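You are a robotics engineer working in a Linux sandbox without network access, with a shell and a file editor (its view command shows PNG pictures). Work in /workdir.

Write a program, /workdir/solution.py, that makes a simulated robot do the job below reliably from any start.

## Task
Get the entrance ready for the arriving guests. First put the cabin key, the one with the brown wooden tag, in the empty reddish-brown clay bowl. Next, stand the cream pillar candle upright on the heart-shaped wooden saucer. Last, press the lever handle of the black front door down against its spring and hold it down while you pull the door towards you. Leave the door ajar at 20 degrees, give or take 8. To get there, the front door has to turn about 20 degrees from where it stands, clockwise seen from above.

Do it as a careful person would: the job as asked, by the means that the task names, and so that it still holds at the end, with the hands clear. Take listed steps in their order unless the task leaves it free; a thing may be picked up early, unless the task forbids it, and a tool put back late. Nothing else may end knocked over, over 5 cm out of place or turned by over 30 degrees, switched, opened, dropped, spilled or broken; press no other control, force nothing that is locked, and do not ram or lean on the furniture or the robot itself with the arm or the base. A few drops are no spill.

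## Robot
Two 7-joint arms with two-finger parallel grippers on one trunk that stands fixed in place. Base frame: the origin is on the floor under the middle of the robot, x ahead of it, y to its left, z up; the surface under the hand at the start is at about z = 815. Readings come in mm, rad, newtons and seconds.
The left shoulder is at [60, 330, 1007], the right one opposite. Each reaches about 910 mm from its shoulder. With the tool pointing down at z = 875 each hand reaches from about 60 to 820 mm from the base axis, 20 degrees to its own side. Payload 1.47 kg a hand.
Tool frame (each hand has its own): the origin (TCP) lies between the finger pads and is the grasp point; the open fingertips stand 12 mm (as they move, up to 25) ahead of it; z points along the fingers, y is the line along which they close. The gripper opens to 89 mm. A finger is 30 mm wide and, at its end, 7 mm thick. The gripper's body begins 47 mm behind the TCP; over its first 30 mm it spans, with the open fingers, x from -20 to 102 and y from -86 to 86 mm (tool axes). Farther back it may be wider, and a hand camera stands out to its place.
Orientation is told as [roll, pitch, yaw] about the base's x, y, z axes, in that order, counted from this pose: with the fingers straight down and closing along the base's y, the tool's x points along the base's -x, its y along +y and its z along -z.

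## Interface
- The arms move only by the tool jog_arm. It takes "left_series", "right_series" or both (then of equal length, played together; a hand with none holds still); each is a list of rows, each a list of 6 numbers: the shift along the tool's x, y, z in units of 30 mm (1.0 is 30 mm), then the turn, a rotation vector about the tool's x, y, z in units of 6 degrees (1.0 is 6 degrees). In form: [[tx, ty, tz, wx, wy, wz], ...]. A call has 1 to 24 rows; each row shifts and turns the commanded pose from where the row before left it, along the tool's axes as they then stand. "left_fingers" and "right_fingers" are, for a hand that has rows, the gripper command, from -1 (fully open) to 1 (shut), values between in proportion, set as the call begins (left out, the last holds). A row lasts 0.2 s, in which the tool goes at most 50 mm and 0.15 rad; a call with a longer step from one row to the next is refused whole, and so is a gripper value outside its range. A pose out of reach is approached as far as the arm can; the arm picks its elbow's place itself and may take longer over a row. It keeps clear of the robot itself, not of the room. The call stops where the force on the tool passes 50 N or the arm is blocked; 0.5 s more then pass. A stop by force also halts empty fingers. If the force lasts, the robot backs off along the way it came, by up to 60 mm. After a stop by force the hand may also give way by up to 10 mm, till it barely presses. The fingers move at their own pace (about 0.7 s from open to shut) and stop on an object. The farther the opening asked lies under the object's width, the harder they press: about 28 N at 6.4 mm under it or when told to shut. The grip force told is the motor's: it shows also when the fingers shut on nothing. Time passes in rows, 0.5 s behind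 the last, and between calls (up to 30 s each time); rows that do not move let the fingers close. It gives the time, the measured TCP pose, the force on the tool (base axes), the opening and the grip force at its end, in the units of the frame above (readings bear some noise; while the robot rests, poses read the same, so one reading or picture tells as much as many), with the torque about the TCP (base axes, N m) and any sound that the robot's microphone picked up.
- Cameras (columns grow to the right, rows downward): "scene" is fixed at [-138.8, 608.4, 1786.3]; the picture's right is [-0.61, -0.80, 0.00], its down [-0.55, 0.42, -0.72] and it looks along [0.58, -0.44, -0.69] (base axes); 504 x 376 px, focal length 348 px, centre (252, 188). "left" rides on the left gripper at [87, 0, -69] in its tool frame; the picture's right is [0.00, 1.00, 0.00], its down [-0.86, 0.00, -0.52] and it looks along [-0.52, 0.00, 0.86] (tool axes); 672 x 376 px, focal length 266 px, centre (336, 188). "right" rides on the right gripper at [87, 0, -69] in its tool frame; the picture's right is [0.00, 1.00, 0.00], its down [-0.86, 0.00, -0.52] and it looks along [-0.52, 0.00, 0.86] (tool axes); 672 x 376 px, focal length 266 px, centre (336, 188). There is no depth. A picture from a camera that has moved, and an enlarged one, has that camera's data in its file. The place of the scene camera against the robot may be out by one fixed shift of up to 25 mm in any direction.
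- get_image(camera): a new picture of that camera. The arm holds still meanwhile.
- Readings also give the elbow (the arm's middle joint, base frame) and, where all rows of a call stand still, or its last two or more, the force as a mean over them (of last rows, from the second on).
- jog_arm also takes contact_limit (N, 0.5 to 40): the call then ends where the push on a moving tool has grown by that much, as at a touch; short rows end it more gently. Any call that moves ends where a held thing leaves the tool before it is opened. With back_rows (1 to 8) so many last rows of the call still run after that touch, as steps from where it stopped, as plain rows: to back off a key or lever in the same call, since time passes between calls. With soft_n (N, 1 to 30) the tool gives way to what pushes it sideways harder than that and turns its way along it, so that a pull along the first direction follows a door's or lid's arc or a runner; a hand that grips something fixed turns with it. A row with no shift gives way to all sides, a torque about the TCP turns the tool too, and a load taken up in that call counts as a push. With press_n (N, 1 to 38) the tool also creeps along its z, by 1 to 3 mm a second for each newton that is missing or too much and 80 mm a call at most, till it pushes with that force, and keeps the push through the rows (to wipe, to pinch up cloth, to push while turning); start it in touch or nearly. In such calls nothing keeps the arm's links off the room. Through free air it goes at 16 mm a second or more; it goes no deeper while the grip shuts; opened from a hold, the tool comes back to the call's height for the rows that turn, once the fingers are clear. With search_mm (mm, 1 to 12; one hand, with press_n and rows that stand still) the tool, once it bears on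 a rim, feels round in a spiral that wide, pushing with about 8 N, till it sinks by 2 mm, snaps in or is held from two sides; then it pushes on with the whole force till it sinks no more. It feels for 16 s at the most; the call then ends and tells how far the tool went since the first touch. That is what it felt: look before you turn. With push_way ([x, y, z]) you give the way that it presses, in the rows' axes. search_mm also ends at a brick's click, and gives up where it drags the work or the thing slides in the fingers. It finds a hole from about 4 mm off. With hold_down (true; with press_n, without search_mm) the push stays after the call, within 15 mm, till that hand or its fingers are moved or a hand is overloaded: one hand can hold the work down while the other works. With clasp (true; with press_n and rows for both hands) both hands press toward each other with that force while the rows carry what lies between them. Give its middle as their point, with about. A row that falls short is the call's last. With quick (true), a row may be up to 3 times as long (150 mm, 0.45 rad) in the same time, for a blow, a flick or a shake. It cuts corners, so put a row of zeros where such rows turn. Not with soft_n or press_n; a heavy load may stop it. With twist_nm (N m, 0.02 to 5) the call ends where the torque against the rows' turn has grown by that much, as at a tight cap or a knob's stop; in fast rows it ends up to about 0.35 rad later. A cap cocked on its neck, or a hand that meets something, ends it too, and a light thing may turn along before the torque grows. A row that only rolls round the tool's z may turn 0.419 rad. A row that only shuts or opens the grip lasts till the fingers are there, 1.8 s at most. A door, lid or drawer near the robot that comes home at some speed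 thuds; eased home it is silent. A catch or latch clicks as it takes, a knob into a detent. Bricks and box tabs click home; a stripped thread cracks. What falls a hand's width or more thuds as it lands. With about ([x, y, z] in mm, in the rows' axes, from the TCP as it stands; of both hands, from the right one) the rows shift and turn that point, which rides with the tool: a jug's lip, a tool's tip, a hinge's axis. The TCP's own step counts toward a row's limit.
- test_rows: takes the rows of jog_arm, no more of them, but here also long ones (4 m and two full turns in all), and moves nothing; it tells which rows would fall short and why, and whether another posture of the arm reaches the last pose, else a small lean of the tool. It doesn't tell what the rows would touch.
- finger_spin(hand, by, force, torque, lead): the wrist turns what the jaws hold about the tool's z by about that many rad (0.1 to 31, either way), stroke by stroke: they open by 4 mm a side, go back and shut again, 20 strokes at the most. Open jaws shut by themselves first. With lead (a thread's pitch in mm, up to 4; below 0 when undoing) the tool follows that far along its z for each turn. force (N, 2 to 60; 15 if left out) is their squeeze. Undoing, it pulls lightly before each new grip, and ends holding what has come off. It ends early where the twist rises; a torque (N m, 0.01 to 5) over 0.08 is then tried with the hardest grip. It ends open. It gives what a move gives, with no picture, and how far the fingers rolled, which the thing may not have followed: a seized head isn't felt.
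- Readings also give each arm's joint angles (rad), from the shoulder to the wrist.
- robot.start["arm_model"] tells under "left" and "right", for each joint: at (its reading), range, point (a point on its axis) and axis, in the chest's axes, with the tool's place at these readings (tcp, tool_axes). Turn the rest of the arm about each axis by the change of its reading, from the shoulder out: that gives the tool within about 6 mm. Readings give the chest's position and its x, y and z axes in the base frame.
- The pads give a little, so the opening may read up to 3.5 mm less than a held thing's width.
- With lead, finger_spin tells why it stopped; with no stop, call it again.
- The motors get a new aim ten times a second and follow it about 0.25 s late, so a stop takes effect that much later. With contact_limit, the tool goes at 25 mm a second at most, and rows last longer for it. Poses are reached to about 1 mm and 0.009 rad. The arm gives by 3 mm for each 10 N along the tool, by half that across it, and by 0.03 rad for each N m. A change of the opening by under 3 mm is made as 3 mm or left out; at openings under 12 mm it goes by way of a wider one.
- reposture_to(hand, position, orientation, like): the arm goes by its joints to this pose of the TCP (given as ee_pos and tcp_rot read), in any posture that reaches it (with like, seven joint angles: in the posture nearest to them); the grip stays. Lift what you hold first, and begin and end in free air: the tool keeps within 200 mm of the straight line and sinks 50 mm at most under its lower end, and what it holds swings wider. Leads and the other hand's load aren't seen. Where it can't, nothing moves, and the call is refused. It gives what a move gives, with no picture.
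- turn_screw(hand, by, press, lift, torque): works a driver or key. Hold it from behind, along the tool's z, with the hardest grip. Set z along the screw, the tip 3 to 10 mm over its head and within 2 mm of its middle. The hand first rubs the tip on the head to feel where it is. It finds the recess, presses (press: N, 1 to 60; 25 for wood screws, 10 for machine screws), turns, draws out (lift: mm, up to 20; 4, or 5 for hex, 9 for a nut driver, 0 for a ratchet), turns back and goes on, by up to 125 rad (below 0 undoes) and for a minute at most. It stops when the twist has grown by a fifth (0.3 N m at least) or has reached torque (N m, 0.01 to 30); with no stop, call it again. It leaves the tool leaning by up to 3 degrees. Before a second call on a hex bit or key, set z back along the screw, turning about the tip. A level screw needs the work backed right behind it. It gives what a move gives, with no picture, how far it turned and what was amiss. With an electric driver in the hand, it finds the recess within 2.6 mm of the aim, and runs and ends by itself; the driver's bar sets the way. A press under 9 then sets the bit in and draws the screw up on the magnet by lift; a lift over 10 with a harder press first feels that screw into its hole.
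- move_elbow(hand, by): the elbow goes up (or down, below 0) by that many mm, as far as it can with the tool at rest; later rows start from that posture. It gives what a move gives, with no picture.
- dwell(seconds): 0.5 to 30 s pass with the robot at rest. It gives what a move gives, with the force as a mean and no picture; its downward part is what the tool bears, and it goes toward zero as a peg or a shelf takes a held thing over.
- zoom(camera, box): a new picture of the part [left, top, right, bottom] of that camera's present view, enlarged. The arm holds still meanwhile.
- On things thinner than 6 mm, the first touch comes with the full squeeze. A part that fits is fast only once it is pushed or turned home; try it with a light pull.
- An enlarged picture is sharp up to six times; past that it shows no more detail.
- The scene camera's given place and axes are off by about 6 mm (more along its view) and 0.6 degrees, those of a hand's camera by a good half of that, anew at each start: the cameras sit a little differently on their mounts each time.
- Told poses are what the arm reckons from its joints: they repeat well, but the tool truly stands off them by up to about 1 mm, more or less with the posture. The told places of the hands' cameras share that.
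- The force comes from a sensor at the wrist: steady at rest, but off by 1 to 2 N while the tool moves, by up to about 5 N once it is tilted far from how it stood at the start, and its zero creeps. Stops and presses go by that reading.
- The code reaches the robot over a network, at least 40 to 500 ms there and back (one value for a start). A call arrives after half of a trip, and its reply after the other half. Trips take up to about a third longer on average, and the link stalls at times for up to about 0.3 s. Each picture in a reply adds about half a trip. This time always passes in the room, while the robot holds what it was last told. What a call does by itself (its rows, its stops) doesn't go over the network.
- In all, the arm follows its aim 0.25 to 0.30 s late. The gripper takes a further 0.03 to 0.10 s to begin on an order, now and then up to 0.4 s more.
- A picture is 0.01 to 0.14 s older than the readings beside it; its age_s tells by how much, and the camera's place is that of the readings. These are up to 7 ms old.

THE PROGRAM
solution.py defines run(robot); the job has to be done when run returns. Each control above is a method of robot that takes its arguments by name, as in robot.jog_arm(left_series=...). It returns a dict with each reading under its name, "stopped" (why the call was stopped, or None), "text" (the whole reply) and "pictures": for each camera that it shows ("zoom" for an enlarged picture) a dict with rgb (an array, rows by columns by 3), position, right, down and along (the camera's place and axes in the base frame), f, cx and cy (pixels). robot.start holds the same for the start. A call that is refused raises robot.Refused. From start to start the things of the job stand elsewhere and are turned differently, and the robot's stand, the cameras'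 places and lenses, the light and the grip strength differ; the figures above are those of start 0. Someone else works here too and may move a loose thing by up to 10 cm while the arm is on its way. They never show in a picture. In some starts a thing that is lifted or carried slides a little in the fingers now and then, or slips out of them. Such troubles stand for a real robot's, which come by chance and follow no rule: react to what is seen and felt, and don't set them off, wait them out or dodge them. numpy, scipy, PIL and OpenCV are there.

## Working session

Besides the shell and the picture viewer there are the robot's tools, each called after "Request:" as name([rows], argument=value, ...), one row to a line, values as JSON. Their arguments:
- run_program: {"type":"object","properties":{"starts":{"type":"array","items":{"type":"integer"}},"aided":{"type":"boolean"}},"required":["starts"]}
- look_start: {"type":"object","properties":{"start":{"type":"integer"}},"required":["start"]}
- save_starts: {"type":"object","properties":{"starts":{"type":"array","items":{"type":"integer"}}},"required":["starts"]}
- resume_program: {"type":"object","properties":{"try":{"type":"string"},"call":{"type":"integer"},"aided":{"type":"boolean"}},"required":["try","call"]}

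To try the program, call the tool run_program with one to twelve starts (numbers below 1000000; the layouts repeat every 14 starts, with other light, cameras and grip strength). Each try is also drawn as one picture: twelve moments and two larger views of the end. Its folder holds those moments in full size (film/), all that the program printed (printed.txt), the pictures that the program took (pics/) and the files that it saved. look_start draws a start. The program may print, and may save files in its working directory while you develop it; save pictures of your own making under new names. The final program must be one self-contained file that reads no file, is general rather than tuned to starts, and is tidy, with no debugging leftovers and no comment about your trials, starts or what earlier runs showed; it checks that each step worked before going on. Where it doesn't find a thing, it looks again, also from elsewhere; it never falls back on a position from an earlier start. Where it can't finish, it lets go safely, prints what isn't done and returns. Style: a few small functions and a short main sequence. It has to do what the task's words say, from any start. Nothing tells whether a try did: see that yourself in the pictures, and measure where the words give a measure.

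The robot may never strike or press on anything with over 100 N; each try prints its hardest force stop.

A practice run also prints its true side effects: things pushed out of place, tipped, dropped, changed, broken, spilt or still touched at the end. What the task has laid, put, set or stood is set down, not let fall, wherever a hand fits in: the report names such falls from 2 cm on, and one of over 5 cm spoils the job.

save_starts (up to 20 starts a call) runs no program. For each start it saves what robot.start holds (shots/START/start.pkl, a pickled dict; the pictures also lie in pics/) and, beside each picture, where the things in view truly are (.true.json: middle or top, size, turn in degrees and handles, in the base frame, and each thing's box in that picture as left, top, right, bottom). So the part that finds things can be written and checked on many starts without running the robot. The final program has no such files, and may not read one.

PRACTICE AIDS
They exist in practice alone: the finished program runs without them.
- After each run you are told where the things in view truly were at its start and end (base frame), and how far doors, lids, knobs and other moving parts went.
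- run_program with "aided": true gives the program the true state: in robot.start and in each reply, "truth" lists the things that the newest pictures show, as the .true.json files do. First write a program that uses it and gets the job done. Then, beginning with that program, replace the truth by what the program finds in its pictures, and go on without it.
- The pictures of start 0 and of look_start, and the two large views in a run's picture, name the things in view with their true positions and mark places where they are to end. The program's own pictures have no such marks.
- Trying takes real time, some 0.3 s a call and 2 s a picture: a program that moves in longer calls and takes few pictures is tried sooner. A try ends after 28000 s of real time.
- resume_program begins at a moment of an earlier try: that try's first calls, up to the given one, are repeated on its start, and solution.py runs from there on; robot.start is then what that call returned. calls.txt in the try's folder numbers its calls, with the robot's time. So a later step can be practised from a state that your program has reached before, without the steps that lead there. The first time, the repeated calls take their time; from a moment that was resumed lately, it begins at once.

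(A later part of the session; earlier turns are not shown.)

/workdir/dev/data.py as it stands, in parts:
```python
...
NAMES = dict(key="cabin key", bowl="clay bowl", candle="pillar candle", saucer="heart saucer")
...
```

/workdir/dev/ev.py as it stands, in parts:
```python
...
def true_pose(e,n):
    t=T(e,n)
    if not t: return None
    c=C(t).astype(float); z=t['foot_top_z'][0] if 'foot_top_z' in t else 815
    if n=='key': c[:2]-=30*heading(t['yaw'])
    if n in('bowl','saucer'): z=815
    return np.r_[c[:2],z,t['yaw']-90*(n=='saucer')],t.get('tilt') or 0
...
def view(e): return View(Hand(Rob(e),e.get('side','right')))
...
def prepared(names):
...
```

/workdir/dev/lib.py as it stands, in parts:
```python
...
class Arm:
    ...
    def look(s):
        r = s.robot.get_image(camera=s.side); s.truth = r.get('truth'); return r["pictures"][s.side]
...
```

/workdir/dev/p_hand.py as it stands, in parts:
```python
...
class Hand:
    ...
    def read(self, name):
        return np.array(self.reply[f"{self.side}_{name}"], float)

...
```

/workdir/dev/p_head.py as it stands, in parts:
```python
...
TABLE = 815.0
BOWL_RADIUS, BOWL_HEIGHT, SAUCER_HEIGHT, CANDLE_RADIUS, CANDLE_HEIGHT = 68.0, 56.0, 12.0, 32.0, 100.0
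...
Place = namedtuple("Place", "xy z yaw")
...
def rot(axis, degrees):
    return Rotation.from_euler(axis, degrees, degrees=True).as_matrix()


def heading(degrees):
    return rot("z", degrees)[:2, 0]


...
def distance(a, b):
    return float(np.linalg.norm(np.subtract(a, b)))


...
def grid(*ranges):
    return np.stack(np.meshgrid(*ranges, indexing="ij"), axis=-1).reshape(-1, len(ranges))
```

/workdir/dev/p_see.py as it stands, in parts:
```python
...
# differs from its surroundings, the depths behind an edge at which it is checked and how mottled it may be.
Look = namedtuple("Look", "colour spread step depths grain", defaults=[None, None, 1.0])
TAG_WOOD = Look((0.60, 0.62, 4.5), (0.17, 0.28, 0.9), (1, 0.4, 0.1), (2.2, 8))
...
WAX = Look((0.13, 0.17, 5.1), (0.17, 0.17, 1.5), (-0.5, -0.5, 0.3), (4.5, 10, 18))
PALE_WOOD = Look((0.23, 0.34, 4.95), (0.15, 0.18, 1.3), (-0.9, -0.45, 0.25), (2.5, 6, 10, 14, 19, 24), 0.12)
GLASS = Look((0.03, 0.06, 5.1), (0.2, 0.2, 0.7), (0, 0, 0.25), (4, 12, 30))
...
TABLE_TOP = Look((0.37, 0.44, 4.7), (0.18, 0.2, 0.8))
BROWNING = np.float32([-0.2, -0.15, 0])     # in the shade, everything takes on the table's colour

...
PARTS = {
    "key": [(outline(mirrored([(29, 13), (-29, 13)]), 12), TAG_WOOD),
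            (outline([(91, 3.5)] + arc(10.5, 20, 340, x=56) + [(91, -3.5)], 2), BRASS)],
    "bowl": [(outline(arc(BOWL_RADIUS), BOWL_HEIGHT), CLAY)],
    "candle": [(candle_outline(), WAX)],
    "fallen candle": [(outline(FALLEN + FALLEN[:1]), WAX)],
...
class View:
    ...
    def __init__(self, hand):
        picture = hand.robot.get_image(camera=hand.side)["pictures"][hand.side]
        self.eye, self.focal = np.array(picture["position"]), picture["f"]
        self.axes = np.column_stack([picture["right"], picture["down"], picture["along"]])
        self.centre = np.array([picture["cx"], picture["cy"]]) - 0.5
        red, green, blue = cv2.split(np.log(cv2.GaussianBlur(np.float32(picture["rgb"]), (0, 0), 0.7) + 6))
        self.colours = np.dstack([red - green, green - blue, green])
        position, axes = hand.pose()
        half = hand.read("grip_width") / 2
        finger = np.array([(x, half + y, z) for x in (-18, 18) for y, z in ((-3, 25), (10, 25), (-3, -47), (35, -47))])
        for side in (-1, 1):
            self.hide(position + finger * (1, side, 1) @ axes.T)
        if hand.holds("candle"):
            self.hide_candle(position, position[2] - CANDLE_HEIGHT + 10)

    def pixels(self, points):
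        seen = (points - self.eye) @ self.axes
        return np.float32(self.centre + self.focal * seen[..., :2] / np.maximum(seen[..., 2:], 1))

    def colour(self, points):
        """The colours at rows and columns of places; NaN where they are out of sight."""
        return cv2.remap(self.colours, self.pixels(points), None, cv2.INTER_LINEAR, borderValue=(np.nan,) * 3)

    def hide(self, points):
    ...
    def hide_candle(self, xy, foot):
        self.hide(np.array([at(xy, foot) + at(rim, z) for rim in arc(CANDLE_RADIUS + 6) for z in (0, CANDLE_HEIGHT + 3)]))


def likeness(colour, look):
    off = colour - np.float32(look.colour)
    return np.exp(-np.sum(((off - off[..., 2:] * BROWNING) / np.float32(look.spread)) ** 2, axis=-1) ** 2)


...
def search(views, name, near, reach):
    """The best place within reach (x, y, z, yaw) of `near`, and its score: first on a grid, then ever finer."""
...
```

```bash
cd /workdir && cut -c1-170 runs/017_start154/log.txt | sed -n 1,90p; cat dev/pv.py
```

```text
7.9 travel/look_from [ 370. -180. 1145.] w88.8 g0 F[0. 0. 0.] 
   v1 candle r200 [ 494.8 -134.2  815.     0. ] 0.86
   v1 bowl r200 [ 389.3 -347.3  815.     0. ] 0.78
   v1 saucer r200 [391.6 -49.1 815.    0. ] 0.66
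   v1 key r200 [ 341.1 -190.5  815.   -38.3] 0.82
19.9 travel/above_key [ 346. -194.  965.] w88.8 g0 F[0. 0. 0.] 
   v2 key r200 [ 347.7 -194.   815.   -40.4] 0.68
   v2 key r15 [ 347.6 -194.1  815.   -40.5] 0.68
21.6 travel/above_key [ 351. -198.  965.] w88.8 g0 F[-0.  0.  0.] 
   v3 key r200 [ 344.7 -197.4  815.   -36.8] 0.64
   v3 key r15 [ 344.8 -197.3  815.   -36.7] 0.65
23.1 travel/above_key [ 350. -200.  965.] w88.8 g0 F[0. 0. 0.] 
28.7 to_height/come_down_on [ 350. -201.  842.] w43.6 g0 F[-0.  0.  0.] 
   v4 key r7 [ 349.7 -191.7  815.   -31.7] 0.00
31.3 to_height/come_down_on [ 350. -201.  966.] w43.6 g0 F[-0.  0. -0.] 
32.3 travel/above_key [ 349. -200.  964.] w88.8 g0 F[ 0.  0. -0.] 
   v5 key r200 [ 419.7 -147.7  815.   -38. ] 0.68
   v5 key r15 [ 353.3 -212.2  815.   -46.1] 0.00
FAILED the candle is in the way of the key
34.5 grip/let_go [ 349. -200.  964.] w88.8 g0 F[0. 0. 0.] 
35.4 draw_back/let_go [ 349. -200.  964.] w88.8 g0 F[-0. -0.  0.] 
41.8 travel/look_from [ 411. -309. 1122.] w88.8 g0 F[-0.  0.  0.] 
55.6 travel/look_from [ 411.  -49. 1121.] w88.8 g0 F[0. 0. 0.] 
57.9 travel/look_from [ 369. -181. 1145.] w88.8 g0 F[0. 0. 0.] 
   v8 fallen candle r200 [ 503.2 -130.9  815.     6.2] 0.41
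   v8 candle r200 [ 494.2 -134.7  815.     0. ] 0.74
62.0 travel/look_from [ 370. -180. 1145.] w88.8 g0 F[-0.  0. -0.] 
   v9 candle r200 [ 494.4 -134.8  815.     0. ] 0.81
   v9 candle r15 [ 494.4 -134.8  815.    -6. ] 0.81
   v9 bowl r200 [ 389.  -347.4  815.     0. ] 0.77
   v9 bowl r15 [ 388.9 -347.5  815.    -1.1] 0.77
   v9 saucer r200 [391.2 -49.7 815.   -0.1] 0.68
   v9 saucer r15 [391.  -49.4 815.   -0.1] 0.68
   v9 key r200 [ 414.4 -141.6  815.   -38.6] 0.73
   v9 key r15 [ 414.3 -142.   815.   -38.4] 0.73
68.9 travel/come_down_on [ 495. -134.  966.] w88.8 g0 F[0. 0. 0.] 
   v10 candle r200 [ 495.4 -134.6  815.     0. ] 0.83
   v10 candle r15 [ 495.4 -134.5  815.    -8.9] 0.83
70.4 travel/come_down_on [ 494. -134.  964.] w88.8 g0 F[0. 0. 0.] 
73.4 to_height/come_down_on [ 495. -135.  904.] w88.8 g0 F[0. 0. 0.] 
   v11 candle r7 [ 494.4 -134.3  815.    -9.7] 0.56
75.7 grip/pick_up [ 495. -135.  904.] w63.6 g24 F[1. 0. 0.] 
77.3 to_height/pick_up [ 495. -134.  948.] w63.6 g24 F[ 0.  0. -3.] 
78.9 carry_candle/set_candle_aside [500. -84. 948.] w63.6 g24 F[ 0.  0. -3.] 
79.9 carry_candle/set_candle_aside [502. -66. 948.] w88.8 g0 F[-0.  0. -0.] 
INJECT candle 50
81.5 grip/let_go [502. -66. 948.] w88.8 g0 F[0. 0. 0.] 
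82.5 draw_back/let_go [502. -66. 966.] w88.8 g0 F[ 0.  0. -0.] 
86.3 travel/look_from [ 410. -312. 1119.] w88.8 g0 F[0. 0. 0.] 
89.5 travel/look_from [ 409.  -49. 1120.] w88.8 g0 F[0. 0. 0.] 
91.8 travel/look_from [ 370. -180. 1145.] w88.8 g0 F[0. 0. 0.] 
   v14 fallen candle r200 [506.2 -77.4 815.   54.3] 0.43
   v14 candle r200 [494.7 -95.1 815.    0. ] 0.82
96.3 travel/look_from [ 370. -180. 1146.] w88.8 g0 F[0. 0. 0.] 
   v15 candle r200 [494.6 -95.5 815.    0. ] 0.80
   v15 candle r15 [ 487.1 -119.5  815.    -8.6] 0.11
   v15 bowl r200 [ 389.2 -347.6  815.     0. ] 0.77
   v15 bowl r15 [ 389.4 -347.6  815.    -2.1] 0.77
   v15 saucer r200 [391.2 -49.7 815.    0. ] 0.66
   v15 saucer r15 [391.2 -49.8 815.    0.3] 0.66
   v15 key r200 [ 414.8 -142.3  815.   -38.5] 0.75
   v15 key r15 [ 414.7 -142.3  815.   -38.6] 0.75
101.9 grip/let_go [ 370. -180. 1146.] w88.8 g0 F[0. 0. 0.] 
102.7 draw_back/let_go [ 370. -180. 1146.] w88.8 g0 F[0. 0. 0.] 
104.9 travel/look_from [ 410. -310. 1119.] w88.8 g0 F[-0.  0.  0.] 
108.1 travel/look_from [ 409.  -49. 1119.] w88.8 g0 F[0. 0. 0.] 
110.4 travel/look_from [ 371. -181. 1145.] w88.8 g0 F[0. 0. 0.] 
   v18 fallen candle r200 [506.1 -77.9 815.   55.5] 0.41
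   v18 candle r200 [494.7 -95.3 815.    0. ] 0.77
114.6 travel/look_from [ 370. -180. 1145.] w88.8 g0 F[0. 0. 0.] 
   v19 candle r200 [494.4 -95.  815.    0. ] 0.82
   v19 candle r15 [494.5 -94.9 815.   10. ] 0.82
   v19 bowl r200 [ 389.2 -347.7  815.     0. ] 0.78
   v19 bowl r15 [ 389.3 -347.5  815.    -1.8] 0.78
   v19 saucer r200 [391.4 -49.6 815.    0.1] 0.68
   v19 saucer r15 [391.3 -49.6 815.    0. ] 0.68
   v19 key r200 [ 415.  -142.3  815.   -38.4] 0.74
   v19 key r15 [ 415.1 -142.3  815.   -38.5] 0.74
121.1 grip/let_go [ 370. -180. 1145.] w88.8 g0 F[0. 0. 0.] 
122.0 draw_back/let_go [ 370. -180. 1145.] w88.8 g0 F[0. 0. 0.] 
124.2 travel/look_from [ 410. -310. 1121.] w88.8 g0 F[-0.  0.  0.] 
127.4 travel/look_from [ 410.  -50. 1120.] w88.8 g0 F[-0.  0.  0.] 
129.7 travel/look_from [ 371. -181. 1145.] w88.8 g0 F[0. 0. 0.] 
   v22 fallen candle r200 [506.4 -77.4 815.   54.6] 0.43
   v22 candle r200 [494.7 -95.4 815.    0. ] 0.82
134.0 travel/look_from [ 369. -179. 1145.] w88.8 g0 F[0. 0. 0.] 
   v23 candle r200 [494.7 -95.2 815.    0. ] 0.82
   v23 candle r15 [494.7 -95.2 815.    3.7] 0.82
   v23 bowl r200 [ 390.2 -347.4  815.     0. ] 0.77
   v23 bowl r15 [ 389.8 -347.6  815.    -2.2] 0.77
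import sys,glob,cv2,numpy as np
# pv.py run:view ... -> /tmp/m.png (views numbered as in log.txt)
ims=[]
for a in sys.argv[1:]:
    r,vs=a.split(':'); f=[x for x in sorted(glob.glob(f'/workdir/runs/*_start{r}/pics/*.png')) if '/000_' not in x]
    last=max(x.split('/')[3] for x in f); f=[x for x in f if x.split('/')[3]==last]
    for v in vs.split(','):
        im=cv2.imread(f[int(v)-1]); cv2.putText(im,f'{r} v{v}',(5,20),0,.7,(0,255,0),2); ims.append(im)
n=3 if len(ims)>4 else 2
ims+=[ims[0]*0]*(-len(ims)%n)
im=np.vstack([np.hstack(ims[i:i+n]) for i in range(0,len(ims),n)])
if n==3: im=cv2.resize(im,None,fx=.8,fy=.8,interpolation=cv2.INTER_AREA)
cv2.imwrite('/tmp/m.png',im)
```

```bash
cd /workdir && python3 dev/pv.py 160:15,19,26,33 && cp /tmp/m.png /tmp/m1.png && python3 dev/pv.py 154:9,15 && grep -n "saucer r15" runs/017_start160/log.txt
```

```text
11:   v2 saucer r15 [ 450.   -26.7  815.  -166.9] 0.75
38:   v8 saucer r15 [ 450.   -26.7  815.  -167.2] 0.79
66:   v15 saucer r15 [ 450.4  -26.8  815.  -167. ] 0.72
82:   v19 saucer r15 [ 443.9  -26.4  815.  -167.3] 0.23
110:   v26 saucer r15 [ 444.9  -26.7  815.  -166. ] 0.15
154:   v37 saucer r15 [ 450.1  -26.8  815.  -166.8] 0.78
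166:   v40 saucer r15 [ 443.4  -26.2  815.  -166.9] 0.20
197:   v48 saucer r15 [ 443.8  -26.1  815.  -167.2] 0.30
200:   v49 saucer r15 [ 443.6  -25.8  815.  -168.4] 0.23
231:   v57 saucer r15 [ 443.5  -26.9  815.  -166.3] 0.23
262:   v65 saucer r15 [ 443.9  -26.2  815.  -165.8] 0.22
290:   v72 saucer r15 [ 444.4  -26.8  815.  -165.2] 0.21
327:   v81 saucer r15 [ 443.7  -26.7  815.  -166.7] 0.26
```

View /tmp/m1.png

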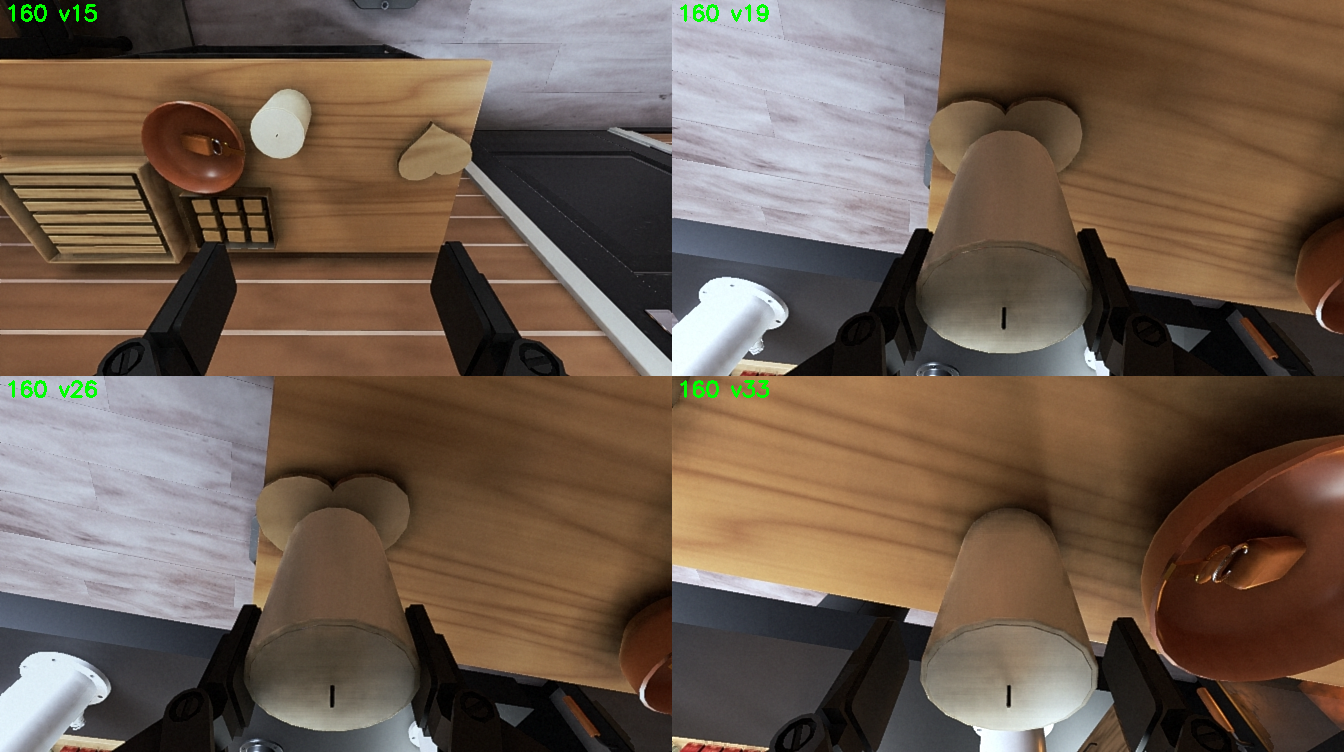

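View /tmp/m.png

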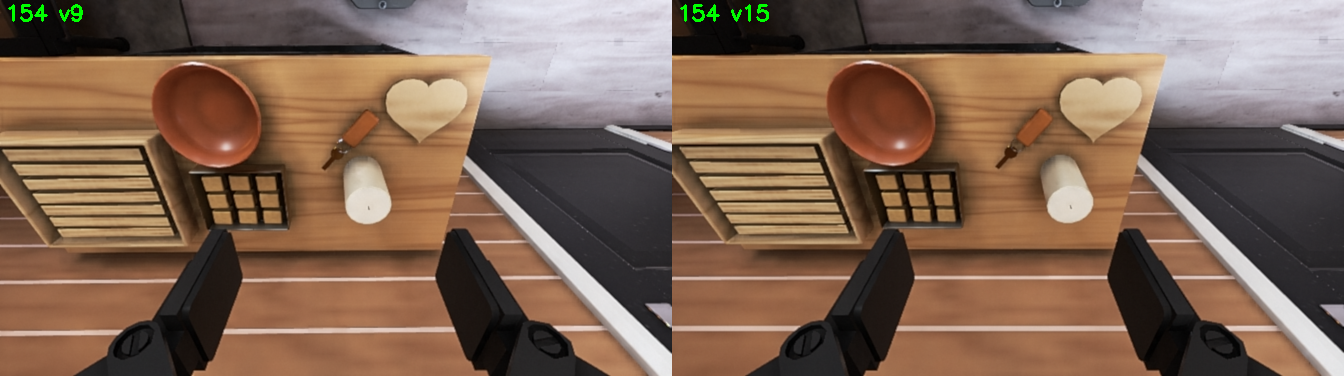

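```bash
cd /workdir && cat dev/ev.py; cat dev/show.py; ls runs | tail -40 | tr '\n' ' '; du -sh runs
```

```text
"""offline test: ev.py [names...]  (P=file with p_see variant)"""
import sys,time,os; sys.path.insert(0,'/workdir/dev')
from data import *
exec(open('/workdir/dev/p_head.py').read()+open('/workdir/dev/p_hand.py').read()+open(os.environ.get('P','/workdir/dev/p_see.py')).read())
from collections import defaultdict
cv2.setNumThreads(1)
np.set_printoptions(precision=2,suppress=True,linewidth=170)
def true_pose(e,n):
    t=T(e,n)
    if not t: return None
    c=C(t).astype(float); z=t['foot_top_z'][0] if 'foot_top_z' in t else 815
    if n=='key': c[:2]-=30*heading(t['yaw'])
    if n in('bowl','saucer'): z=815
    return np.r_[c[:2],z,t['yaw']-90*(n=='saucer')],t.get('tilt') or 0
class Rob:
    def __init__(s,e): s.e=e; s.start=e['reply']
    def get_image(s,camera):
        p=dict(s.e['pic'])
        if p['rgb'].ndim<3: p['rgb']=cv2.imdecode(p['rgb'],1)
        return dict(pictures={camera:p})
def view(e): return View(Hand(Rob(e),e.get('side','right')))
def old(e):
    p,R=e['pose']; held=e['why'] in('candle over','candle down')
    e['reply']=dict(right_ee_pos=p,right_tcp_rot=Rotation.from_matrix(R@FINGERS_DOWN).as_euler('xyz'),right_grip_width=e['width'],right_gripper_force=20*held)
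    return e
def cases():
    """(record, name, kind)"""
    for f in sorted(glob.glob('/workdir/runs/*/views.pkl')):
        last=None
        for e in pickle.load(open(f,'rb')):
            e['run']=f.split('/')[-2]
            if not e['truth'] or e['side']=='left': continue
            names={s[0] for s in e['searches']}
            kind='survey' if e['who'][0]=='survey' else 'low' if e['reply']['right_ee_pos'][2]<920 else 'hover'
            if 'stand_candle' in e['who'][0]: names={'candle','saucer'}
            sig=(kind,tuple(names),tuple((np.array(e['reply']['right_ee_pos'])/25).round()),tuple(str(np.round(true_pose(e,n)[0][:2]/10)) for n in NAMES if T(e,n)))
            if kind=='survey' and '125' in e['run'] and e['n']>20: continue
            if sig==last or ('125' in e['run'] and e['n']>20): continue
            last=sig
            for n in sorted(names): yield e,n,kind
    for f in sorted(glob.glob('/workdir/runs/006*/log.pkl')):
        last=None
        for i,e in enumerate(pickle.load(open(f,'rb'))):
            e['run']=f.split('/')[-2]; e['n']=i; w=e['why']
            if w==last: continue
            last=w
            names={'survey':['key','bowl','candle','saucer'],'key hover':['key'],'key low':['key'],'key over':['bowl'],'key down':['bowl'],'candle hover':['candle'],'candle low':['candle'],'candle over':['saucer'],'candle down':['saucer'],'candle left':['candle','saucer']}.get(w,[])
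            for n in names: yield old(e),n,'survey' if w=='survey' else 'low' if w[-3:] in('low','own') else 'hover'
    for L in shots():
        e=L[0]; e['n']=0
        for n in NAMES: yield old(e),n,'survey'
def prepared(names):
    for e,n,kind in cases():
        if n not in names: continue
        if os.environ.get("NEW") and (e["run"][:3]=="006" or e["run"][:4]=="shot" and int(e["run"][4:])%3): continue
        tp=true_pose(e,n)
        if tp is None or tp[1]>5 or (n=='key' and tp[0][2]>820) or tp[0][2]>830: continue
        tp=tp[0]; v=view(e); k=true_pose(e,'candle')
        u=v.pixels(tp[:3])
        if not(25<u[0]<647 and 15<u[1]<361): continue
        if n!='candle' and k and (kind=='survey' or n=='saucer'):
            if e['reply']['right_gripper_force']<5: v.hide_candle(k[0][:2],k[0][2])
            if n=='saucer' and distance(k[0][:2],tp[:2])<45: kind+=' covered'
        if n=='candle' and tp[2]>820: kind+=' raised'
        yield e,n,kind,v,tp
_match=match; BAN=[None]
def match(views,name,poses,*a,**k):
    s=_match(views,name,poses,*a,**k)
    if BAN[0] is not None:
        d=poses-BAN[0]; near=np.hypot(d[:,0],d[:,1])<60
        s=s*~near
    return s
def work(args):
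    names,part=args; out=[]; rnd=np.random.default_rng(1)
    for i,(e,n,kind,v,tp) in enumerate(prepared(names)):
        off=rnd.uniform(-60,60,2)
        if i%2!=part: continue
        t0=time.time(); yaw=180 if n in('key','saucer') else 0
        c,r=(np.array([470,-220,tp[2],0]),(200,360,0,yaw)) if 'survey' in kind else (tp+[*off,0,3],(115,115,0,yaw))
        pl=lambda c:Place(c[:2],c[2],c[3])
        BAN[0]=None; p,s=search([v],n,pl(c),r); dt=time.time()-t0; pt,st=search([v],n,pl(tp),(12,12,0,8))
        BAN[0]=tp; pf,sf=search([v],n,pl(c),r)
        d=np.r_[p]-tp; d[3]=wrap(d[3])*(yaw>0); dl=np.r_[pt]-tp; df=np.r_[pf]-tp; df[3]=wrap(df[3])*(yaw>0)
        out.append((n,kind,f"{e['run'][-8:]}:{e['n']}",d,s,st,sf,dt,dl,df))
    return out
if __name__=='__main__':
    from multiprocessing import Pool
    names=sys.argv[1:] or list(NAMES); S=defaultdict(list)
    for o in sum(Pool(2).map(work,[(names,0),(names,1)]),[]): S[o[:2]].append(o)
    for k in sorted(S):
        L=S[k]; ok=[np.hypot(*o[3][:2])<13 and abs(o[3][3])<10 for o in L]; st=np.array([o[5] for o in L]); sf=np.array([o[6] for o in L])
        print(' '.join(k).ljust(22),f'{sum(ok)}/{len(L)} true',np.percentile(st,[0,10,50]),'false',np.percentile(sf,[50,90,100]),'margin',np.percentile(st-sf,[0,10]),'err',np.percentile([np.hypot(*o[8][:2]) for o in L],[50,100]).round(1),'t',round(np.mean([o[7] for o in L]),1))
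        for o,g in list(zip(L,ok)):
            if (not g or o[5]-o[6]<.05 or o[5]==st.min() or o[6]==sf.max()) and not os.environ.get('Q'): print('     ',o[2],'wide',o[3].round(),f'{o[4]:.2f} true {o[5]:.2f} false {o[6]:.2f}',o[9].round())
# show.py name@run:n ... -> /tmp/m.png with per-point outline at the true pose
import sys; sys.path.insert(0,'/workdir/dev')
from ev import *
want=[a.split('@') for a in sys.argv[1:]]; ims={}
for e,n,kind,v,tp in prepared({w[0] for w in want}):
    tag=f"{e['run'][-8:]}:{e['n']}"
    if [n,tag] not in want: continue
    p,s=search([v],n,Place(tp[:2],tp[2],tp[3]),(12,12,0,8)); p=np.r_[p]
    im=e['pic']['rgb']; im=(cv2.imdecode(im,1) if im.ndim<3 else im)[...,::-1].copy()
    im[np.isnan(v.colours[...,0])]//=2
    yaw=p[3] if n!='candle' else np.degrees(np.arctan2(*(v.eye-p[:3])[1::-1]))
    im=cv2.resize(im,None,fx=2,fy=2); 
    for edge,look in PARTS[n]:
        for u in v.pixels(p[:3]+edge[::2,:3]@rot('z',yaw).T): cv2.circle(im,tuple((u*2+.5).round().astype(int)),1,(255,0,0),-1)
    c=(v.pixels(p[:3]+[0,0,20])*2).astype(int).clip([250,200],[1344-250,752-200]); im=im[c[1]-200:c[1]+200,c[0]-250:c[0]+250].copy()
    cv2.putText(im,f'{n} {tag} {s:.2f}',(5,20),0,.6,(0,255,0),2); ims[n,tag]=im
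ims=[ims[tuple(w)] for w in want]; ims+=[ims[0]*0]*(-len(ims)%3)
cv2.imwrite('/tmp/m.png',np.vstack([np.hstack(ims[i:i+3]) for i in range(0,len(ims),3)]))
010_start0 011_start0 012_start101 012_start103 012_start104 012_start105 012_start107 012_start109 013_start113 013_start116 013_start118 013_start120 013_start122 013_start124 013_start125 014_start104 014_start125 014_start126 014_start127 014_start128 014_start129 014_start131 014_start133 014_start135 014_start137 015_start129 016_start140 016_start141 016_start144 016_start147 016_start148 016_start150 016_start151 016_start152 017_start153 017_start154 017_start156 017_start157 017_start159 017_start160 1.1G	runs
```

```bash
cd /workdir && cat > dev/sc.py <<'EOF'
import sys; sys.path.insert(0,'/workdir/dev')
from ev import *
seen=set()
for e,n,kind,v,tp in prepared({'saucer'}):
    if kind=='survey' or (e['run'],kind) in seen: continue
    seen.add((e['run'],kind))
    p,s=search([v],n,Place(tp[:2],tp[2],tp[3]),(12,12,0,8)); p=np.r_[p]
    edge=PARTS[n][0][0]; R=rot('z',p[3])
    c=lambda d:v.colour((p[:3]+(edge[:,:3]-d*edge[:,3:])@R.T)[None])[0]
    i,o=c(8),c(-8); ok=np.isfinite(i[:,0]+o[:,0])
    print(e['run'][-8:].ljust(9),str(e['n']).ljust(3),kind.ljust(14),f'{s:.2f}',ok.sum(),'in',np.median(i[ok],0),'out',np.median(o[ok],0),'d',np.median((i-o)[ok],0),'lk %.2f'%np.mean(likeness(i[ok],PALE_WOOD)))
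EOF
python3 dev/sc.py | sort -k3,3 -k4,4n | awk '$3=="hover" && $4!="covered"' ; python3 dev/sc.py | grep covered | sort -k3,3 -k5,5n | awk '{c[$3]++; if (c[$3]<=14) print}'
```

```text
6_start8  7   hover          0.59 41 in [0.21 0.32 5.1 ] out [0.36 0.43 4.7 ] d [-0.16 -0.11  0.37] lk 0.99
start154  1   hover          0.66 84 in [0.13 0.24 5.22] out [0.32 0.36 4.7 ] d [-0.16 -0.1   0.43] lk 0.86
start156  1   hover          0.74 84 in [0.17 0.27 5.09] out [0.32 0.36 4.69] d [-0.16 -0.1   0.43] lk 0.91
start140  1   hover          0.76 84 in [0.16 0.27 5.15] out [0.33 0.38 4.63] d [-0.15 -0.1   0.43] lk 0.93
start147  1   hover          0.77 84 in [0.18 0.32 5.31] out [0.37 0.45 4.75] d [-0.13 -0.08  0.44] lk 0.92
start160  1   hover          0.77 84 in [0.18 0.32 4.91] out [0.28 0.38 4.44] d [-0.1  -0.05  0.47] lk 0.96
start159  1   hover          0.79 84 in [0.26 0.38 4.91] out [0.38 0.47 4.37] d [-0.11 -0.08  0.49] lk 0.99
start157  1   hover          0.82 84 in [0.24 0.35 5.01] out [0.34 0.44 4.45] d [-0.1  -0.08  0.53] lk 1.00
start148  1   hover          0.83 84 in [0.24 0.3  5.01] out [0.36 0.4  4.59] d [-0.12 -0.08  0.34] lk 0.99
start129  3   hover          0.84 84 in [0.23 0.36 4.98] out [0.35 0.44 4.42] d [-0.1  -0.07  0.57] lk 1.00
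start144  1   hover          0.84 75 in [0.24 0.35 4.93] out [0.35 0.42 4.61] d [-0.11 -0.08  0.34] lk 1.00
start151  1   hover          0.85 84 in [0.18 0.34 5.19] out [0.33 0.43 4.75] d [-0.14 -0.09  0.39] lk 0.99
start152  1   hover          0.85 84 in [0.2  0.3  4.94] out [0.33 0.39 4.41] d [-0.13 -0.09  0.5 ] lk 0.99
start141  1   hover          0.86 84 in [0.23 0.34 5.06] out [0.39 0.43 4.56] d [-0.16 -0.1   0.47] lk 0.99
start153  1   hover          0.86 84 in [0.18 0.29 5.12] out [0.33 0.39 4.7 ] d [-0.15 -0.1   0.46] lk 1.00
start150  1   hover          0.87 84 in [0.25 0.33 4.98] out [0.37 0.43 4.44] d [-0.13 -0.09  0.52] lk 1.00
6_start6  12  hover          0.25 15 in [0.27 0.34 5.02] out [0.41 0.43 4.63] d [-0.14 -0.09  0.38] lk 0.98
start160  19  hover covered  0.23 48 in [0.22 0.29 4.54] out [0.29 0.4  4.29] d [-0.08 -0.11  0.31] lk 0.45
_start12  17  hover covered  0.27 27 in [0.22 0.31 4.72] out [0.34 0.43 4.44] d [-0.12 -0.11  0.29] lk 0.81
start150  17  hover covered  0.29 22 in [0.27 0.31 4.9 ] out [0.39 0.44 4.51] d [-0.12 -0.13  0.37] lk 0.98
6_start4  14  hover covered  0.38 12 in [0.27 0.37 4.8 ] out [0.34 0.44 4.77] d [-0.08 -0.07  0.06] lk 0.93
start156  22  hover covered  0.38 51 in [0.28 0.28 4.5 ] out [0.36 0.41 4.22] d [-0.11 -0.14  0.31] lk 0.72
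start157  29  hover covered  0.45 52 in [0.23 0.32 4.92] out [0.35 0.4  4.53] d [-0.12 -0.09  0.43] lk 0.89
start140  18  hover covered  0.47 52 in [0.16 0.26 5.14] out [0.33 0.39 4.89] d [-0.14 -0.13  0.27] lk 0.90
6_start6  26  hover covered  0.48 40 in [0.31 0.34 4.75] out [0.41 0.45 4.13] d [-0.1  -0.1   0.29] lk 0.90
start152  56  hover covered  0.49 51 in [0.27 0.29 4.69] out [0.35 0.39 4.37] d [-0.12 -0.1   0.37] lk 0.82
6_start2  21  hover covered  0.52 33 in [0.22 0.3  5.07] out [0.36 0.4  4.72] d [-0.14 -0.11  0.32] lk 0.99
6_start1  26  hover covered  0.53 29 in [0.2  0.33 5.09] out [0.36 0.46 4.86] d [-0.14 -0.13  0.2 ] lk 1.00
start126  19  hover covered  0.55 52 in [0.17 0.26 5.04] out [0.35 0.38 4.63] d [-0.16 -0.12  0.39] lk 0.93
6_start9  22  hover covered  0.56 51 in [0.28 0.34 4.8 ] out [0.39 0.44 4.52] d [-0.13 -0.1   0.31] lk 0.98
start116  12  hover covered  0.56 50 in [0.28 0.3  4.61] out [0.36 0.41 4.26] d [-0.11 -0.11  0.32] lk 0.86
6_start4  15  low covered    0.25 10 in [0.38 0.44 3.94] out [0.43 0.49 4.12] d [-0.07 -0.06 -0.01] lk 0.69
_start12  18  low covered    0.29 23 in [0.23 0.31 4.7 ] out [0.33 0.43 4.44] d [-0.11 -0.12  0.27] lk 0.80
start152  57  low covered    0.33 44 in [0.26 0.29 4.57] out [0.34 0.38 4.44] d [-0.1 -0.1  0.2] lk 0.66
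start157  30  low covered    0.38 47 in [0.23 0.32 4.86] out [0.35 0.4  4.5 ] d [-0.11 -0.1   0.33] lk 0.86
start156  23  low covered    0.39 46 in [0.25 0.28 4.72] out [0.36 0.4  4.29] d [-0.11 -0.13  0.26] lk 0.70
start116  13  low covered    0.40 44 in [0.26 0.3  4.38] out [0.36 0.42 4.23] d [-0.1  -0.12  0.2 ] lk 0.63
6_start6  27  low covered    0.42 37 in [0.32 0.34 4.62] out [0.41 0.47 3.98] d [-0.09 -0.09  0.26] lk 0.81
6_start1  27  low covered    0.43 26 in [0.2  0.33 5.22] out [0.36 0.46 4.98] d [-0.14 -0.12  0.21] lk 0.97
6_start2  22  low covered    0.43 31 in [0.22 0.3  5.09] out [0.36 0.41 4.79] d [-0.14 -0.1   0.32] lk 0.99
start140  19  low covered    0.43 48 in [0.18 0.28 5.  ] out [0.34 0.39 4.82] d [-0.13 -0.12  0.18] lk 0.81
start122  14  low covered    0.45 46 in [0.35 0.37 4.68] out [0.47 0.47 4.45] d [-0.11 -0.11  0.32] lk 0.88
start126  20  low covered    0.46 45 in [0.19 0.27 5.  ] out [0.33 0.37 4.73] d [-0.13 -0.11  0.26] lk 0.90
start153  27  low covered    0.46 47 in [0.26 0.3  4.68] out [0.36 0.4  4.22] d [-0.1  -0.11  0.31] lk 0.80
start159  35  low covered    0.49 45 in [0.27 0.35 4.82] out [0.38 0.44 4.62] d [-0.11 -0.08  0.19] lk 0.99
_start12  20  survey covered 0.16 19 in [0.23 0.31 4.56] out [0.32 0.45 4.31] d [-0.09 -0.13  0.29] lk 0.64
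_start10  17  survey covered 0.27 22 in [0.31 0.36 4.74] out [0.44 0.47 4.48] d [-0.13 -0.1   0.3 ] lk 0.97
6_start2  24  survey covered 0.30 16 in [0.26 0.31 4.44] out [0.34 0.42 4.34] d [-0.09 -0.1   0.17] lk 0.76
6_start6  29  survey covered 0.33 20 in [0.31 0.34 4.47] out [0.4  0.47 4.25] d [-0.09 -0.13  0.21] lk 0.86
6_start7  17  survey covered 0.36 24 in [0.11 0.23 5.24] out [0.25 0.33 5.01] d [-0.13 -0.11  0.2 ] lk 0.88
6_start8  24  survey covered 0.39 27 in [0.17 0.28 5.19] out [0.31 0.38 4.91] d [-0.15 -0.1   0.29] lk 0.99
6_start5  24  survey covered 0.42 25 in [0.18 0.29 5.14] out [0.32 0.37 4.8 ] d [-0.14 -0.07  0.37] lk 1.00
start125  18  survey covered 0.48 29 in [0.25 0.34 5.2 ] out [0.35 0.43 4.89] d [-0.1  -0.09  0.28] lk 0.92
6_start9  25  survey covered 0.51 23 in [0.26 0.35 4.93] out [0.38 0.44 4.53] d [-0.12 -0.09  0.39] lk 1.00
6_start4  17  survey covered 0.58 35 in [0.25 0.34 4.86] out [0.38 0.44 4.43] d [-0.12 -0.1   0.24] lk 0.97
6_start3  20  survey covered 0.61 40 in [0.23 0.34 5.01] out [0.35 0.42 4.56] d [-0.11 -0.08  0.4 ] lk 1.00
start120  14  survey covered 0.65 45 in [0.15 0.31 5.18] out [0.32 0.39 4.79] d [-0.14 -0.09  0.36] lk 0.99
6_start1  29  survey covered 0.69 46 in [0.27 0.35 4.94] out [0.39 0.45 4.55] d [-0.13 -0.11  0.32] lk 0.99
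```

```bash
cd /workdir && sed -i "s/kind='survey' if e\['who'\]\[0\]=='survey'/kind='survey' if e['who'][0] in('survey','look_from')/" dev/ev.py && python3 - <<'EOF'
s=open('/workdir/dev/ev.py').read()
s=s.replace("names={s[0] for s in e['searches']}","names={s[0] for s in e['searches']}-{'fallen candle'}\n            if e['run'][:3]>='016' and 'clear_up' in e['who']+[''] or e['run']=='017_start154' and e['n']>15: continue")
open('/workdir/dev/ev.py','w').write(s)
EOF
time Q= python3 dev/ev.py saucer
```

```text
Still running in the background as job /tmp/bash_jobs.1000/b4d8e2d5e230 (pid 4193).
```

```bash
cat /tmp/bash_jobs.1000/b4d8e2d5e230/stdout /tmp/bash_jobs.1000/b4d8e2d5e230/stderr
```

```text
saucer hover           2/4 true [0.01 0.08 0.42] false [0.19 0.3  0.32] margin [-0.32 -0.17] err [ 9.4 15.9] t 0.5
      6_start6:12 wide [  17.   17.    0. -142.] 0.27 true 0.25 false 0.09 [ 59.   8.   0. 146.]
      6_start6:14 wide [-92. -10.   0.  28.] 0.32 true 0.01 false 0.32 [-92. -10.   0.  28.]
saucer hover covered   79/94 true [0.15 0.3  0.59] false [0.23 0.34 0.41] margin [-0.11  0.03] err [ 3.2 15.8] t 0.5
      start140:20 wide [-13.  11.   0.   1.] 0.33 true 0.31 false 0.21 [-25. -56.   0. 141.]
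      start152:58 wide [-12.  22.   0.  70.] 0.36 true 0.39 false 0.23 [  75.   44.    0. -128.]
      start160:40 wide [-19.  10.   0.  79.] 0.26 true 0.20 false 0.20 [  85.   21.    0. -143.]
      start160:48 wide [-19.  10.   0.  79.] 0.32 true 0.30 false 0.25 [ 102.    5.    0. -176.]
      start160:57 wide [-20.  10.   0.  79.] 0.28 true 0.22 false 0.21 [ 81.  21.   0. -61.]
      start160:65 wide [-19.  10.   0.  79.] 0.27 true 0.22 false 0.20 [ 80.  22.   0. -61.]
      start160:72 wide [32. 10.  0. 74.] 0.27 true 0.21 false 0.19 [ 73.  21.   0. -62.]
      start160:81 wide [33. 10.  0. 75.] 0.29 true 0.26 false 0.21 [ 81.  22.   0. -60.]
      start156:22 wide [ -2.  89.   0. -81.] 0.41 true 0.38 false 0.41 [ -3.  89.   0. -82.]
      start156:24 wide [-22.  89.   0. -80.] 0.41 true 0.39 false 0.41 [-22.  89.   0. -80.]
      start160:19 wide [-19.  10.   0.  79.] 0.29 true 0.23 false 0.22 [ 102.    6.    0. -174.]
      start160:26 wide [ -25.   22.    0. -141.] 0.22 true 0.15 false 0.18 [ 79.  21.   0. -63.]
      _start12:17 wide [-101.   17.    0.   43.] 0.39 true 0.27 false 0.38 [-101.   17.    0.   42.]
      _start12:19 wide [ -4.  -1.   0. 110.] 0.42 true 0.35 false 0.39 [ -51.   44.    0. -131.]
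      6_start4:16 wide [ -55.   24.    0. -173.] 0.26 true 0.29 false 0.25 [-77.   9.   0. 139.]
saucer low             1/2 true [0.22 0.25 0.37] false [0.22 0.29 0.31] margin [0.1  0.11] err [ 9.3 13.3] t 0.6
      6_start6:13 wide [ 18.  17.   0. -30.] 0.25 true 0.22 false 0.13 [-95.  17.   0. -61.]
      6_start8:8 wide [ 4.  1.  0. -0.] 0.51 true 0.51 false 0.31 [ -45. -123.    0.  -66.]
saucer low covered     31/35 true [0.25 0.38 0.57] false [0.24 0.33 0.41] margin [-0.09  0.07] err [3. 7.] t 0.5
      start156:23 wide [ -2.  88.   0. -81.] 0.40 true 0.39 false 0.41 [  0.  88.   0. -81.]
      start157:30 wide [-13.  10.   0. 145.] 0.41 true 0.38 false 0.24 [ 108.  105.    0. -111.]
      _start12:18 wide [ -72.   44.    0. -130.] 0.39 true 0.29 false 0.38 [ -73.   44.    0. -130.]
      6_start4:15 wide [-48.  37.   0. -33.] 0.33 true 0.25 false 0.33 [-48.  37.   0. -33.]
saucer survey          277/277 true [0.61 0.74 0.84] false [0.33 0.39 0.49] margin [0.27 0.4 ] err [ 2.9 11.2] t 2.1
      start129:53 wide [-2. -0.  0.  0.] 0.85 true 0.85 false 0.49 [ 110. -460.    0.  157.]
      start133:8 wide [ 2. -2.  0. -1.] 0.61 true 0.61 false 0.34 [ 224. -512.    0.  -46.]
saucer survey covered  7/16 true [0.16 0.28 0.41] false [0.34 0.4  0.45] margin [-0.18 -0.1 ] err [4.1 7.3] t 2.1
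      start125:20 wide [   4.   -0.    0. -112.] 0.39 true 0.47 false 0.23 [ 220. -489.    0.  -72.]
      _start12:20 wide [-85.  38.   0. -45.] 0.35 true 0.16 false 0.34 [-100. -446.    0. -178.]
      6_start6:29 wide [ 179. -551.    0.   73.] 0.32 true 0.33 false 0.32 [ 179. -551.    0.   74.]
      6_start7:17 wide [ -32.   23.    0. -177.] 0.40 true 0.36 false 0.32 [ 224. -290.    0.  178.]
      6_start8:24 wide [-5. 13.  0. 17.] 0.39 true 0.39 false 0.40 [-47.  38.   0. 130.]
      start140:24 wide [-10.   3.   0. 137.] 0.35 true 0.41 false 0.36 [ 192. -333.    0. -139.]
      start150:17 wide [   3.   -3.    0. -113.] 0.29 true 0.29 false 0.33 [-138.   65.    0.  -42.]
      _start10:17 wide [  15.   -4.    0. -140.] 0.28 true 0.27 false 0.16 [ -25. -341.    0.    4.]
      6_start2:24 wide [-39.  86.   0. -78.] 0.45 true 0.30 false 0.45 [-39.  86.   0. -78.]

real	12m10.596s
user	21m37.425s
sys	2m7.531s
```

```bash
cd /workdir && cat > dev/cache.py <<'EOF'
import sys; sys.path.insert(0,'/workdir/dev')
from ev import *
from collections import Counter
out=[]; cnt=Counter()
for e,n,kind,v,tp in prepared(set(NAMES)):
    if e['run'][:4]=='shot' and int(e['run'][4:])%2: continue
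    cnt[e['run'],n,kind]+=1
    if cnt[e['run'],n,kind]>(3 if '160' in e['run'] and n=='saucer' else 1): continue
    p=dict(e['pic'])
    if p['rgb'].ndim==3: p['rgb']=cv2.imencode('.png',p['rgb'])[1]
    k=true_pose(e,'candle'); hide=None
    if n!='candle' and k and (kind.startswith('survey') or n=='saucer') and e['reply']['right_gripper_force']<5: hide=(k[0][:2],k[0][2])
    out.append(dict(run=e['run'],n=e['n'],pic=p,reply={a:b for a,b in e['reply'].items() if a.startswith('right')},name=n,kind=kind,tp=tp,hide=hide))
pickle.dump(out,open('/workdir/dev/cache.pkl','wb')); print(Counter((o['name'],o['kind']) for o in out))
EOF
python3 dev/cache.py
cat > dev/ev2.py <<'EOF'
"""quick offline test on the cache: ev2.py name[:kind] ...  (P=variant)"""
import sys; sys.path.insert(0,'/workdir/dev')
from ev import *
import ev
def work(a):
    want,part=a; out=[]
    for i,o in enumerate(o for o in pickle.load(open('/workdir/dev/cache.pkl','rb')) if any(o['name']==w[0] and w[1] in o['kind'] for w in want)):
        if i%2!=part: continue
        v=view(o); n,tp=o['name'],o['tp']; rnd=np.random.default_rng(i)
        if o['hide']: v.hide_candle(*o['hide'])
        yaw=180 if n in('key','saucer') else 0; pl=lambda c:Place(c[:2],c[2],c[3])
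        BAN[0]=None; pt,st=search([v],n,pl(tp),(12,12,0,8))
        loc=[]
        for a in rnd.uniform(0,360,3):
            c=tp+[*(rnd.uniform(55,100)*heading(a)),0,0]; loc.append(search([v],n,pl(c),(15,15,0,10))[1])
        BAN[0]=tp; c,r=(np.array([470,-220,tp[2],0]),(200,360,0,yaw)) if o['kind']=='survey' or not yaw else (tp,(130,130,0,yaw))
        pf,sf=search([v],n,pl(c),r); BAN[0]=None
        out.append((n,o['kind'],f"{o['run'][-8:]}:{o['n']}",st,sf,loc,distance(pt.xy,tp[:2])))
    return out
if __name__=='__main__':
    from multiprocessing import Pool
    want=[(a+':').split(':')[:2] for a in sys.argv[1:]]; S=defaultdict(list)
    for o in sum(Pool(2).map(work,[(want,0),(want,1)]),[]): S[o[:2]].append(o)
    for k in sorted(S):
        L=S[k]; st,sf=np.array([o[3:5] for o in L]).T; loc=np.ravel([o[5] for o in L])
        print(' '.join(k).ljust(22),len(L),'true',np.percentile(st,[0,10,50]),'false',np.percentile(sf,[50,90,100]),'localfalse',np.percentile(loc,[50,90,100]),'margin',np.percentile(st-sf,[0,10]),'err',np.percentile([o[6] for o in L],[50,100]).round(1),' '.join(f'{o[2]}={o[3]:.2f}' for o in sorted(L,key=lambda o:o[3])[:3]))
EOF
time python3 dev/ev2.py saucer:covered
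```

```text
Counter({('saucer', 'survey'): 66, ('bowl', 'survey'): 64, ('candle', 'survey'): 64, ('key', 'survey'): 63, ('candle', 'hover'): 44, ('candle', 'low'): 44, ('key', 'hover'): 43, ('key', 'low'): 43, ('saucer', 'hover covered'): 40, ('candle', 'hover raised'): 37, ('bowl', 'hover'): 36, ('bowl', 'low'): 36, ('saucer', 'low covered'): 34, ('candle', 'survey raised'): 15, ('saucer', 'survey covered'): 15, ('candle', 'low raised'): 3, ('saucer', 'hover'): 2, ('saucer', 'low'): 2})
saucer hover covered   40 true [0.15 0.37 0.6 ] false [0.23 0.33 0.41] localfalse [0.07 0.14 0.27] margin [-0.11  0.02] err [2.8 6.4] start160:26=0.15 start160:40=0.20 start160:19=0.23
saucer low covered     34 true [0.25 0.38 0.57] false [0.24 0.34 0.41] localfalse [0.07 0.18 0.23] margin [-0.11  0.07] err [3.2 7. ] 6_start4:15=0.25 _start12:18=0.29 start152:57=0.33
saucer survey covered  15 true [0.16 0.28 0.41] false [0.35 0.4  0.42] localfalse [0.07 0.17 0.33] margin [-0.19 -0.08] err [4.  7.3] _start12:20=0.16 _start10:17=0.27 start150:17=0.29
real	1m10.778s
user	2m10.149s
sys	0m7.781s
```

```bash
cd /workdir && python3 - <<'EOF'
s=open('dev/p_see.py').read()
wb='''            self.hide_candle(position, position[2] - CANDLE_HEIGHT + 10)
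        if hand.side == "right":
            self.take_out_cast()

    def take_out_cast(self):
        table = self.colour(grid(np.arange(340, 600, 10), np.arange(-420, 0, 10), [TABLE])[None])[0]
        table = table[likeness(table, TABLE_TOP) > 0.3]
        if len(table) > 40:
            self.colours[..., :2] -= np.median(table - TABLE_TOP.colour, axis=0)[:2]
'''
a=s.replace("            self.hide_candle(position, position[2] - CANDLE_HEIGHT + 10)\n",wb)
open('/tmp/v1.py','w').write(a)
def nob(s,b):
    s=s.replace('"colour spread step depths grain", defaults=[None, None, 1.0]','"colour spread step depths grain browning", defaults=[None, None, 1.0, (-0.2, -0.15, 0)]')
    s=s.replace("(2.5, 6, 10, 14, 19, 24), 0.12)",f"(2.5, 6, 10, 14, 19, 24), 0.12, {b})").replace("* BROWNING","* np.float32(look.browning)")
    return s
open('/tmp/v2.py','w').write(nob(s,(-0.1,0,0)))
open('/tmp/v3.py','w').write(nob(a,(-0.1,0,0)))
open('/tmp/v4.py','w').write(nob(s,(-0.1,0,0)).replace("Look((0.23, 0.34, 4.95)","Look((0.22, 0.31, 4.9)"))
EOF
for v in 1 2 3 4; do echo v$v; P=/tmp/v$v.py python3 dev/ev2.py saucer:covered; done
```

```text
v1
saucer hover covered   40 true [0.27 0.47 0.62] false [0.22 0.35 0.46] localfalse [0.07 0.14 0.27] margin [-0.14  0.2 ] err [2.6 6.1] 6_start4:14=0.27 _start12:17=0.31 6_start6:26=0.32
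saucer low covered     34 true [0.18 0.39 0.53] false [0.22 0.36 0.45] localfalse [0.07 0.17 0.32] margin [-0.23  0.06] err [3.3 7. ] 6_start4:15=0.18 6_start6:27=0.25 _start12:18=0.34
saucer survey covered  15 true [0.25 0.28 0.44] false [0.33 0.41 0.48] localfalse [0.07 0.15 0.33] margin [-0.17 -0.08] err [3.9 7.3] _start10:17=0.25 6_start6:29=0.27 _start12:20=0.28
v2
saucer hover covered   40 true [0.35 0.44 0.59] false [0.22 0.33 0.4 ] localfalse [0.05 0.13 0.28] margin [0.05 0.16] err [2.8 6.4] 6_start4:14=0.35 start140:18=0.35 start157:29=0.41
saucer low covered     34 true [0.23 0.38 0.56] false [0.21 0.33 0.4 ] localfalse [0.05 0.17 0.25] margin [-0.08  0.09] err [3. 7.] 6_start4:15=0.23 start122:14=0.28 start140:19=0.34
saucer survey covered  15 true [0.24 0.27 0.41] false [0.31 0.39 0.4 ] localfalse [0.06 0.15 0.32] margin [-0.03  0.  ] err [3.6 7.6] _start10:17=0.24 6_start7:17=0.26 start150:17=0.30
v3
saucer hover covered   40 true [0.37 0.47 0.62] false [0.21 0.36 0.44] localfalse [0.05 0.12 0.27] margin [-0.02  0.2 ] err [2.8 6.2] 6_start4:14=0.37 start140:18=0.39 start157:29=0.42
saucer low covered     34 true [0.25 0.42 0.54] false [0.21 0.36 0.43] localfalse [0.05 0.14 0.35] margin [-0.15  0.12] err [3.2 7. ] 6_start4:15=0.25 start157:30=0.37 start140:19=0.38
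saucer survey covered  15 true [0.26 0.3  0.45] false [0.31 0.37 0.41] localfalse [0.05 0.15 0.27] margin [-0.03 -0.  ] err [3.8 7.6] _start10:17=0.26 start150:17=0.30 6_start7:17=0.30
v4
saucer hover covered   40 true [0.3  0.42 0.62] false [0.2  0.3  0.36] localfalse [0.04 0.12 0.27] margin [0.11 0.2 ] err [2.7 6.2] start122:13=0.30 6_start4:14=0.32 _start10:14=0.34
saucer low covered     34 true [0.19 0.37 0.54] false [0.19 0.31 0.36] localfalse [0.04 0.14 0.22] margin [-0.01  0.14] err [3.3 7.2] start122:14=0.19 6_start4:15=0.22 _start10:15=0.31
saucer survey covered  15 true [0.21 0.31 0.43] false [0.31 0.38 0.41] localfalse [0.04 0.14 0.32] margin [-0.04  0.  ] err [3.7 7.2] _start10:17=0.21 start150:17=0.30 6_start7:17=0.33
```

```bash
cd /workdir && sed 's/BROWNING = np.float32(\[-0.2, -0.15, 0\])/BROWNING = np.float32([-0.13, -0.04, 0])/' /tmp/v1.py > /tmp/v5.py && (for v in dev/p_see.py /tmp/v3.py /tmp/v5.py; do echo $v; P=$v python3 dev/ev2.py saucer key bowl candle; done) > /tmp/cmp.txt 2>&1; cat /tmp/cmp.txt
```

```text
Still running in the background as job /tmp/bash_jobs.1000/2ea758cb5ddc (pid 4360).
```

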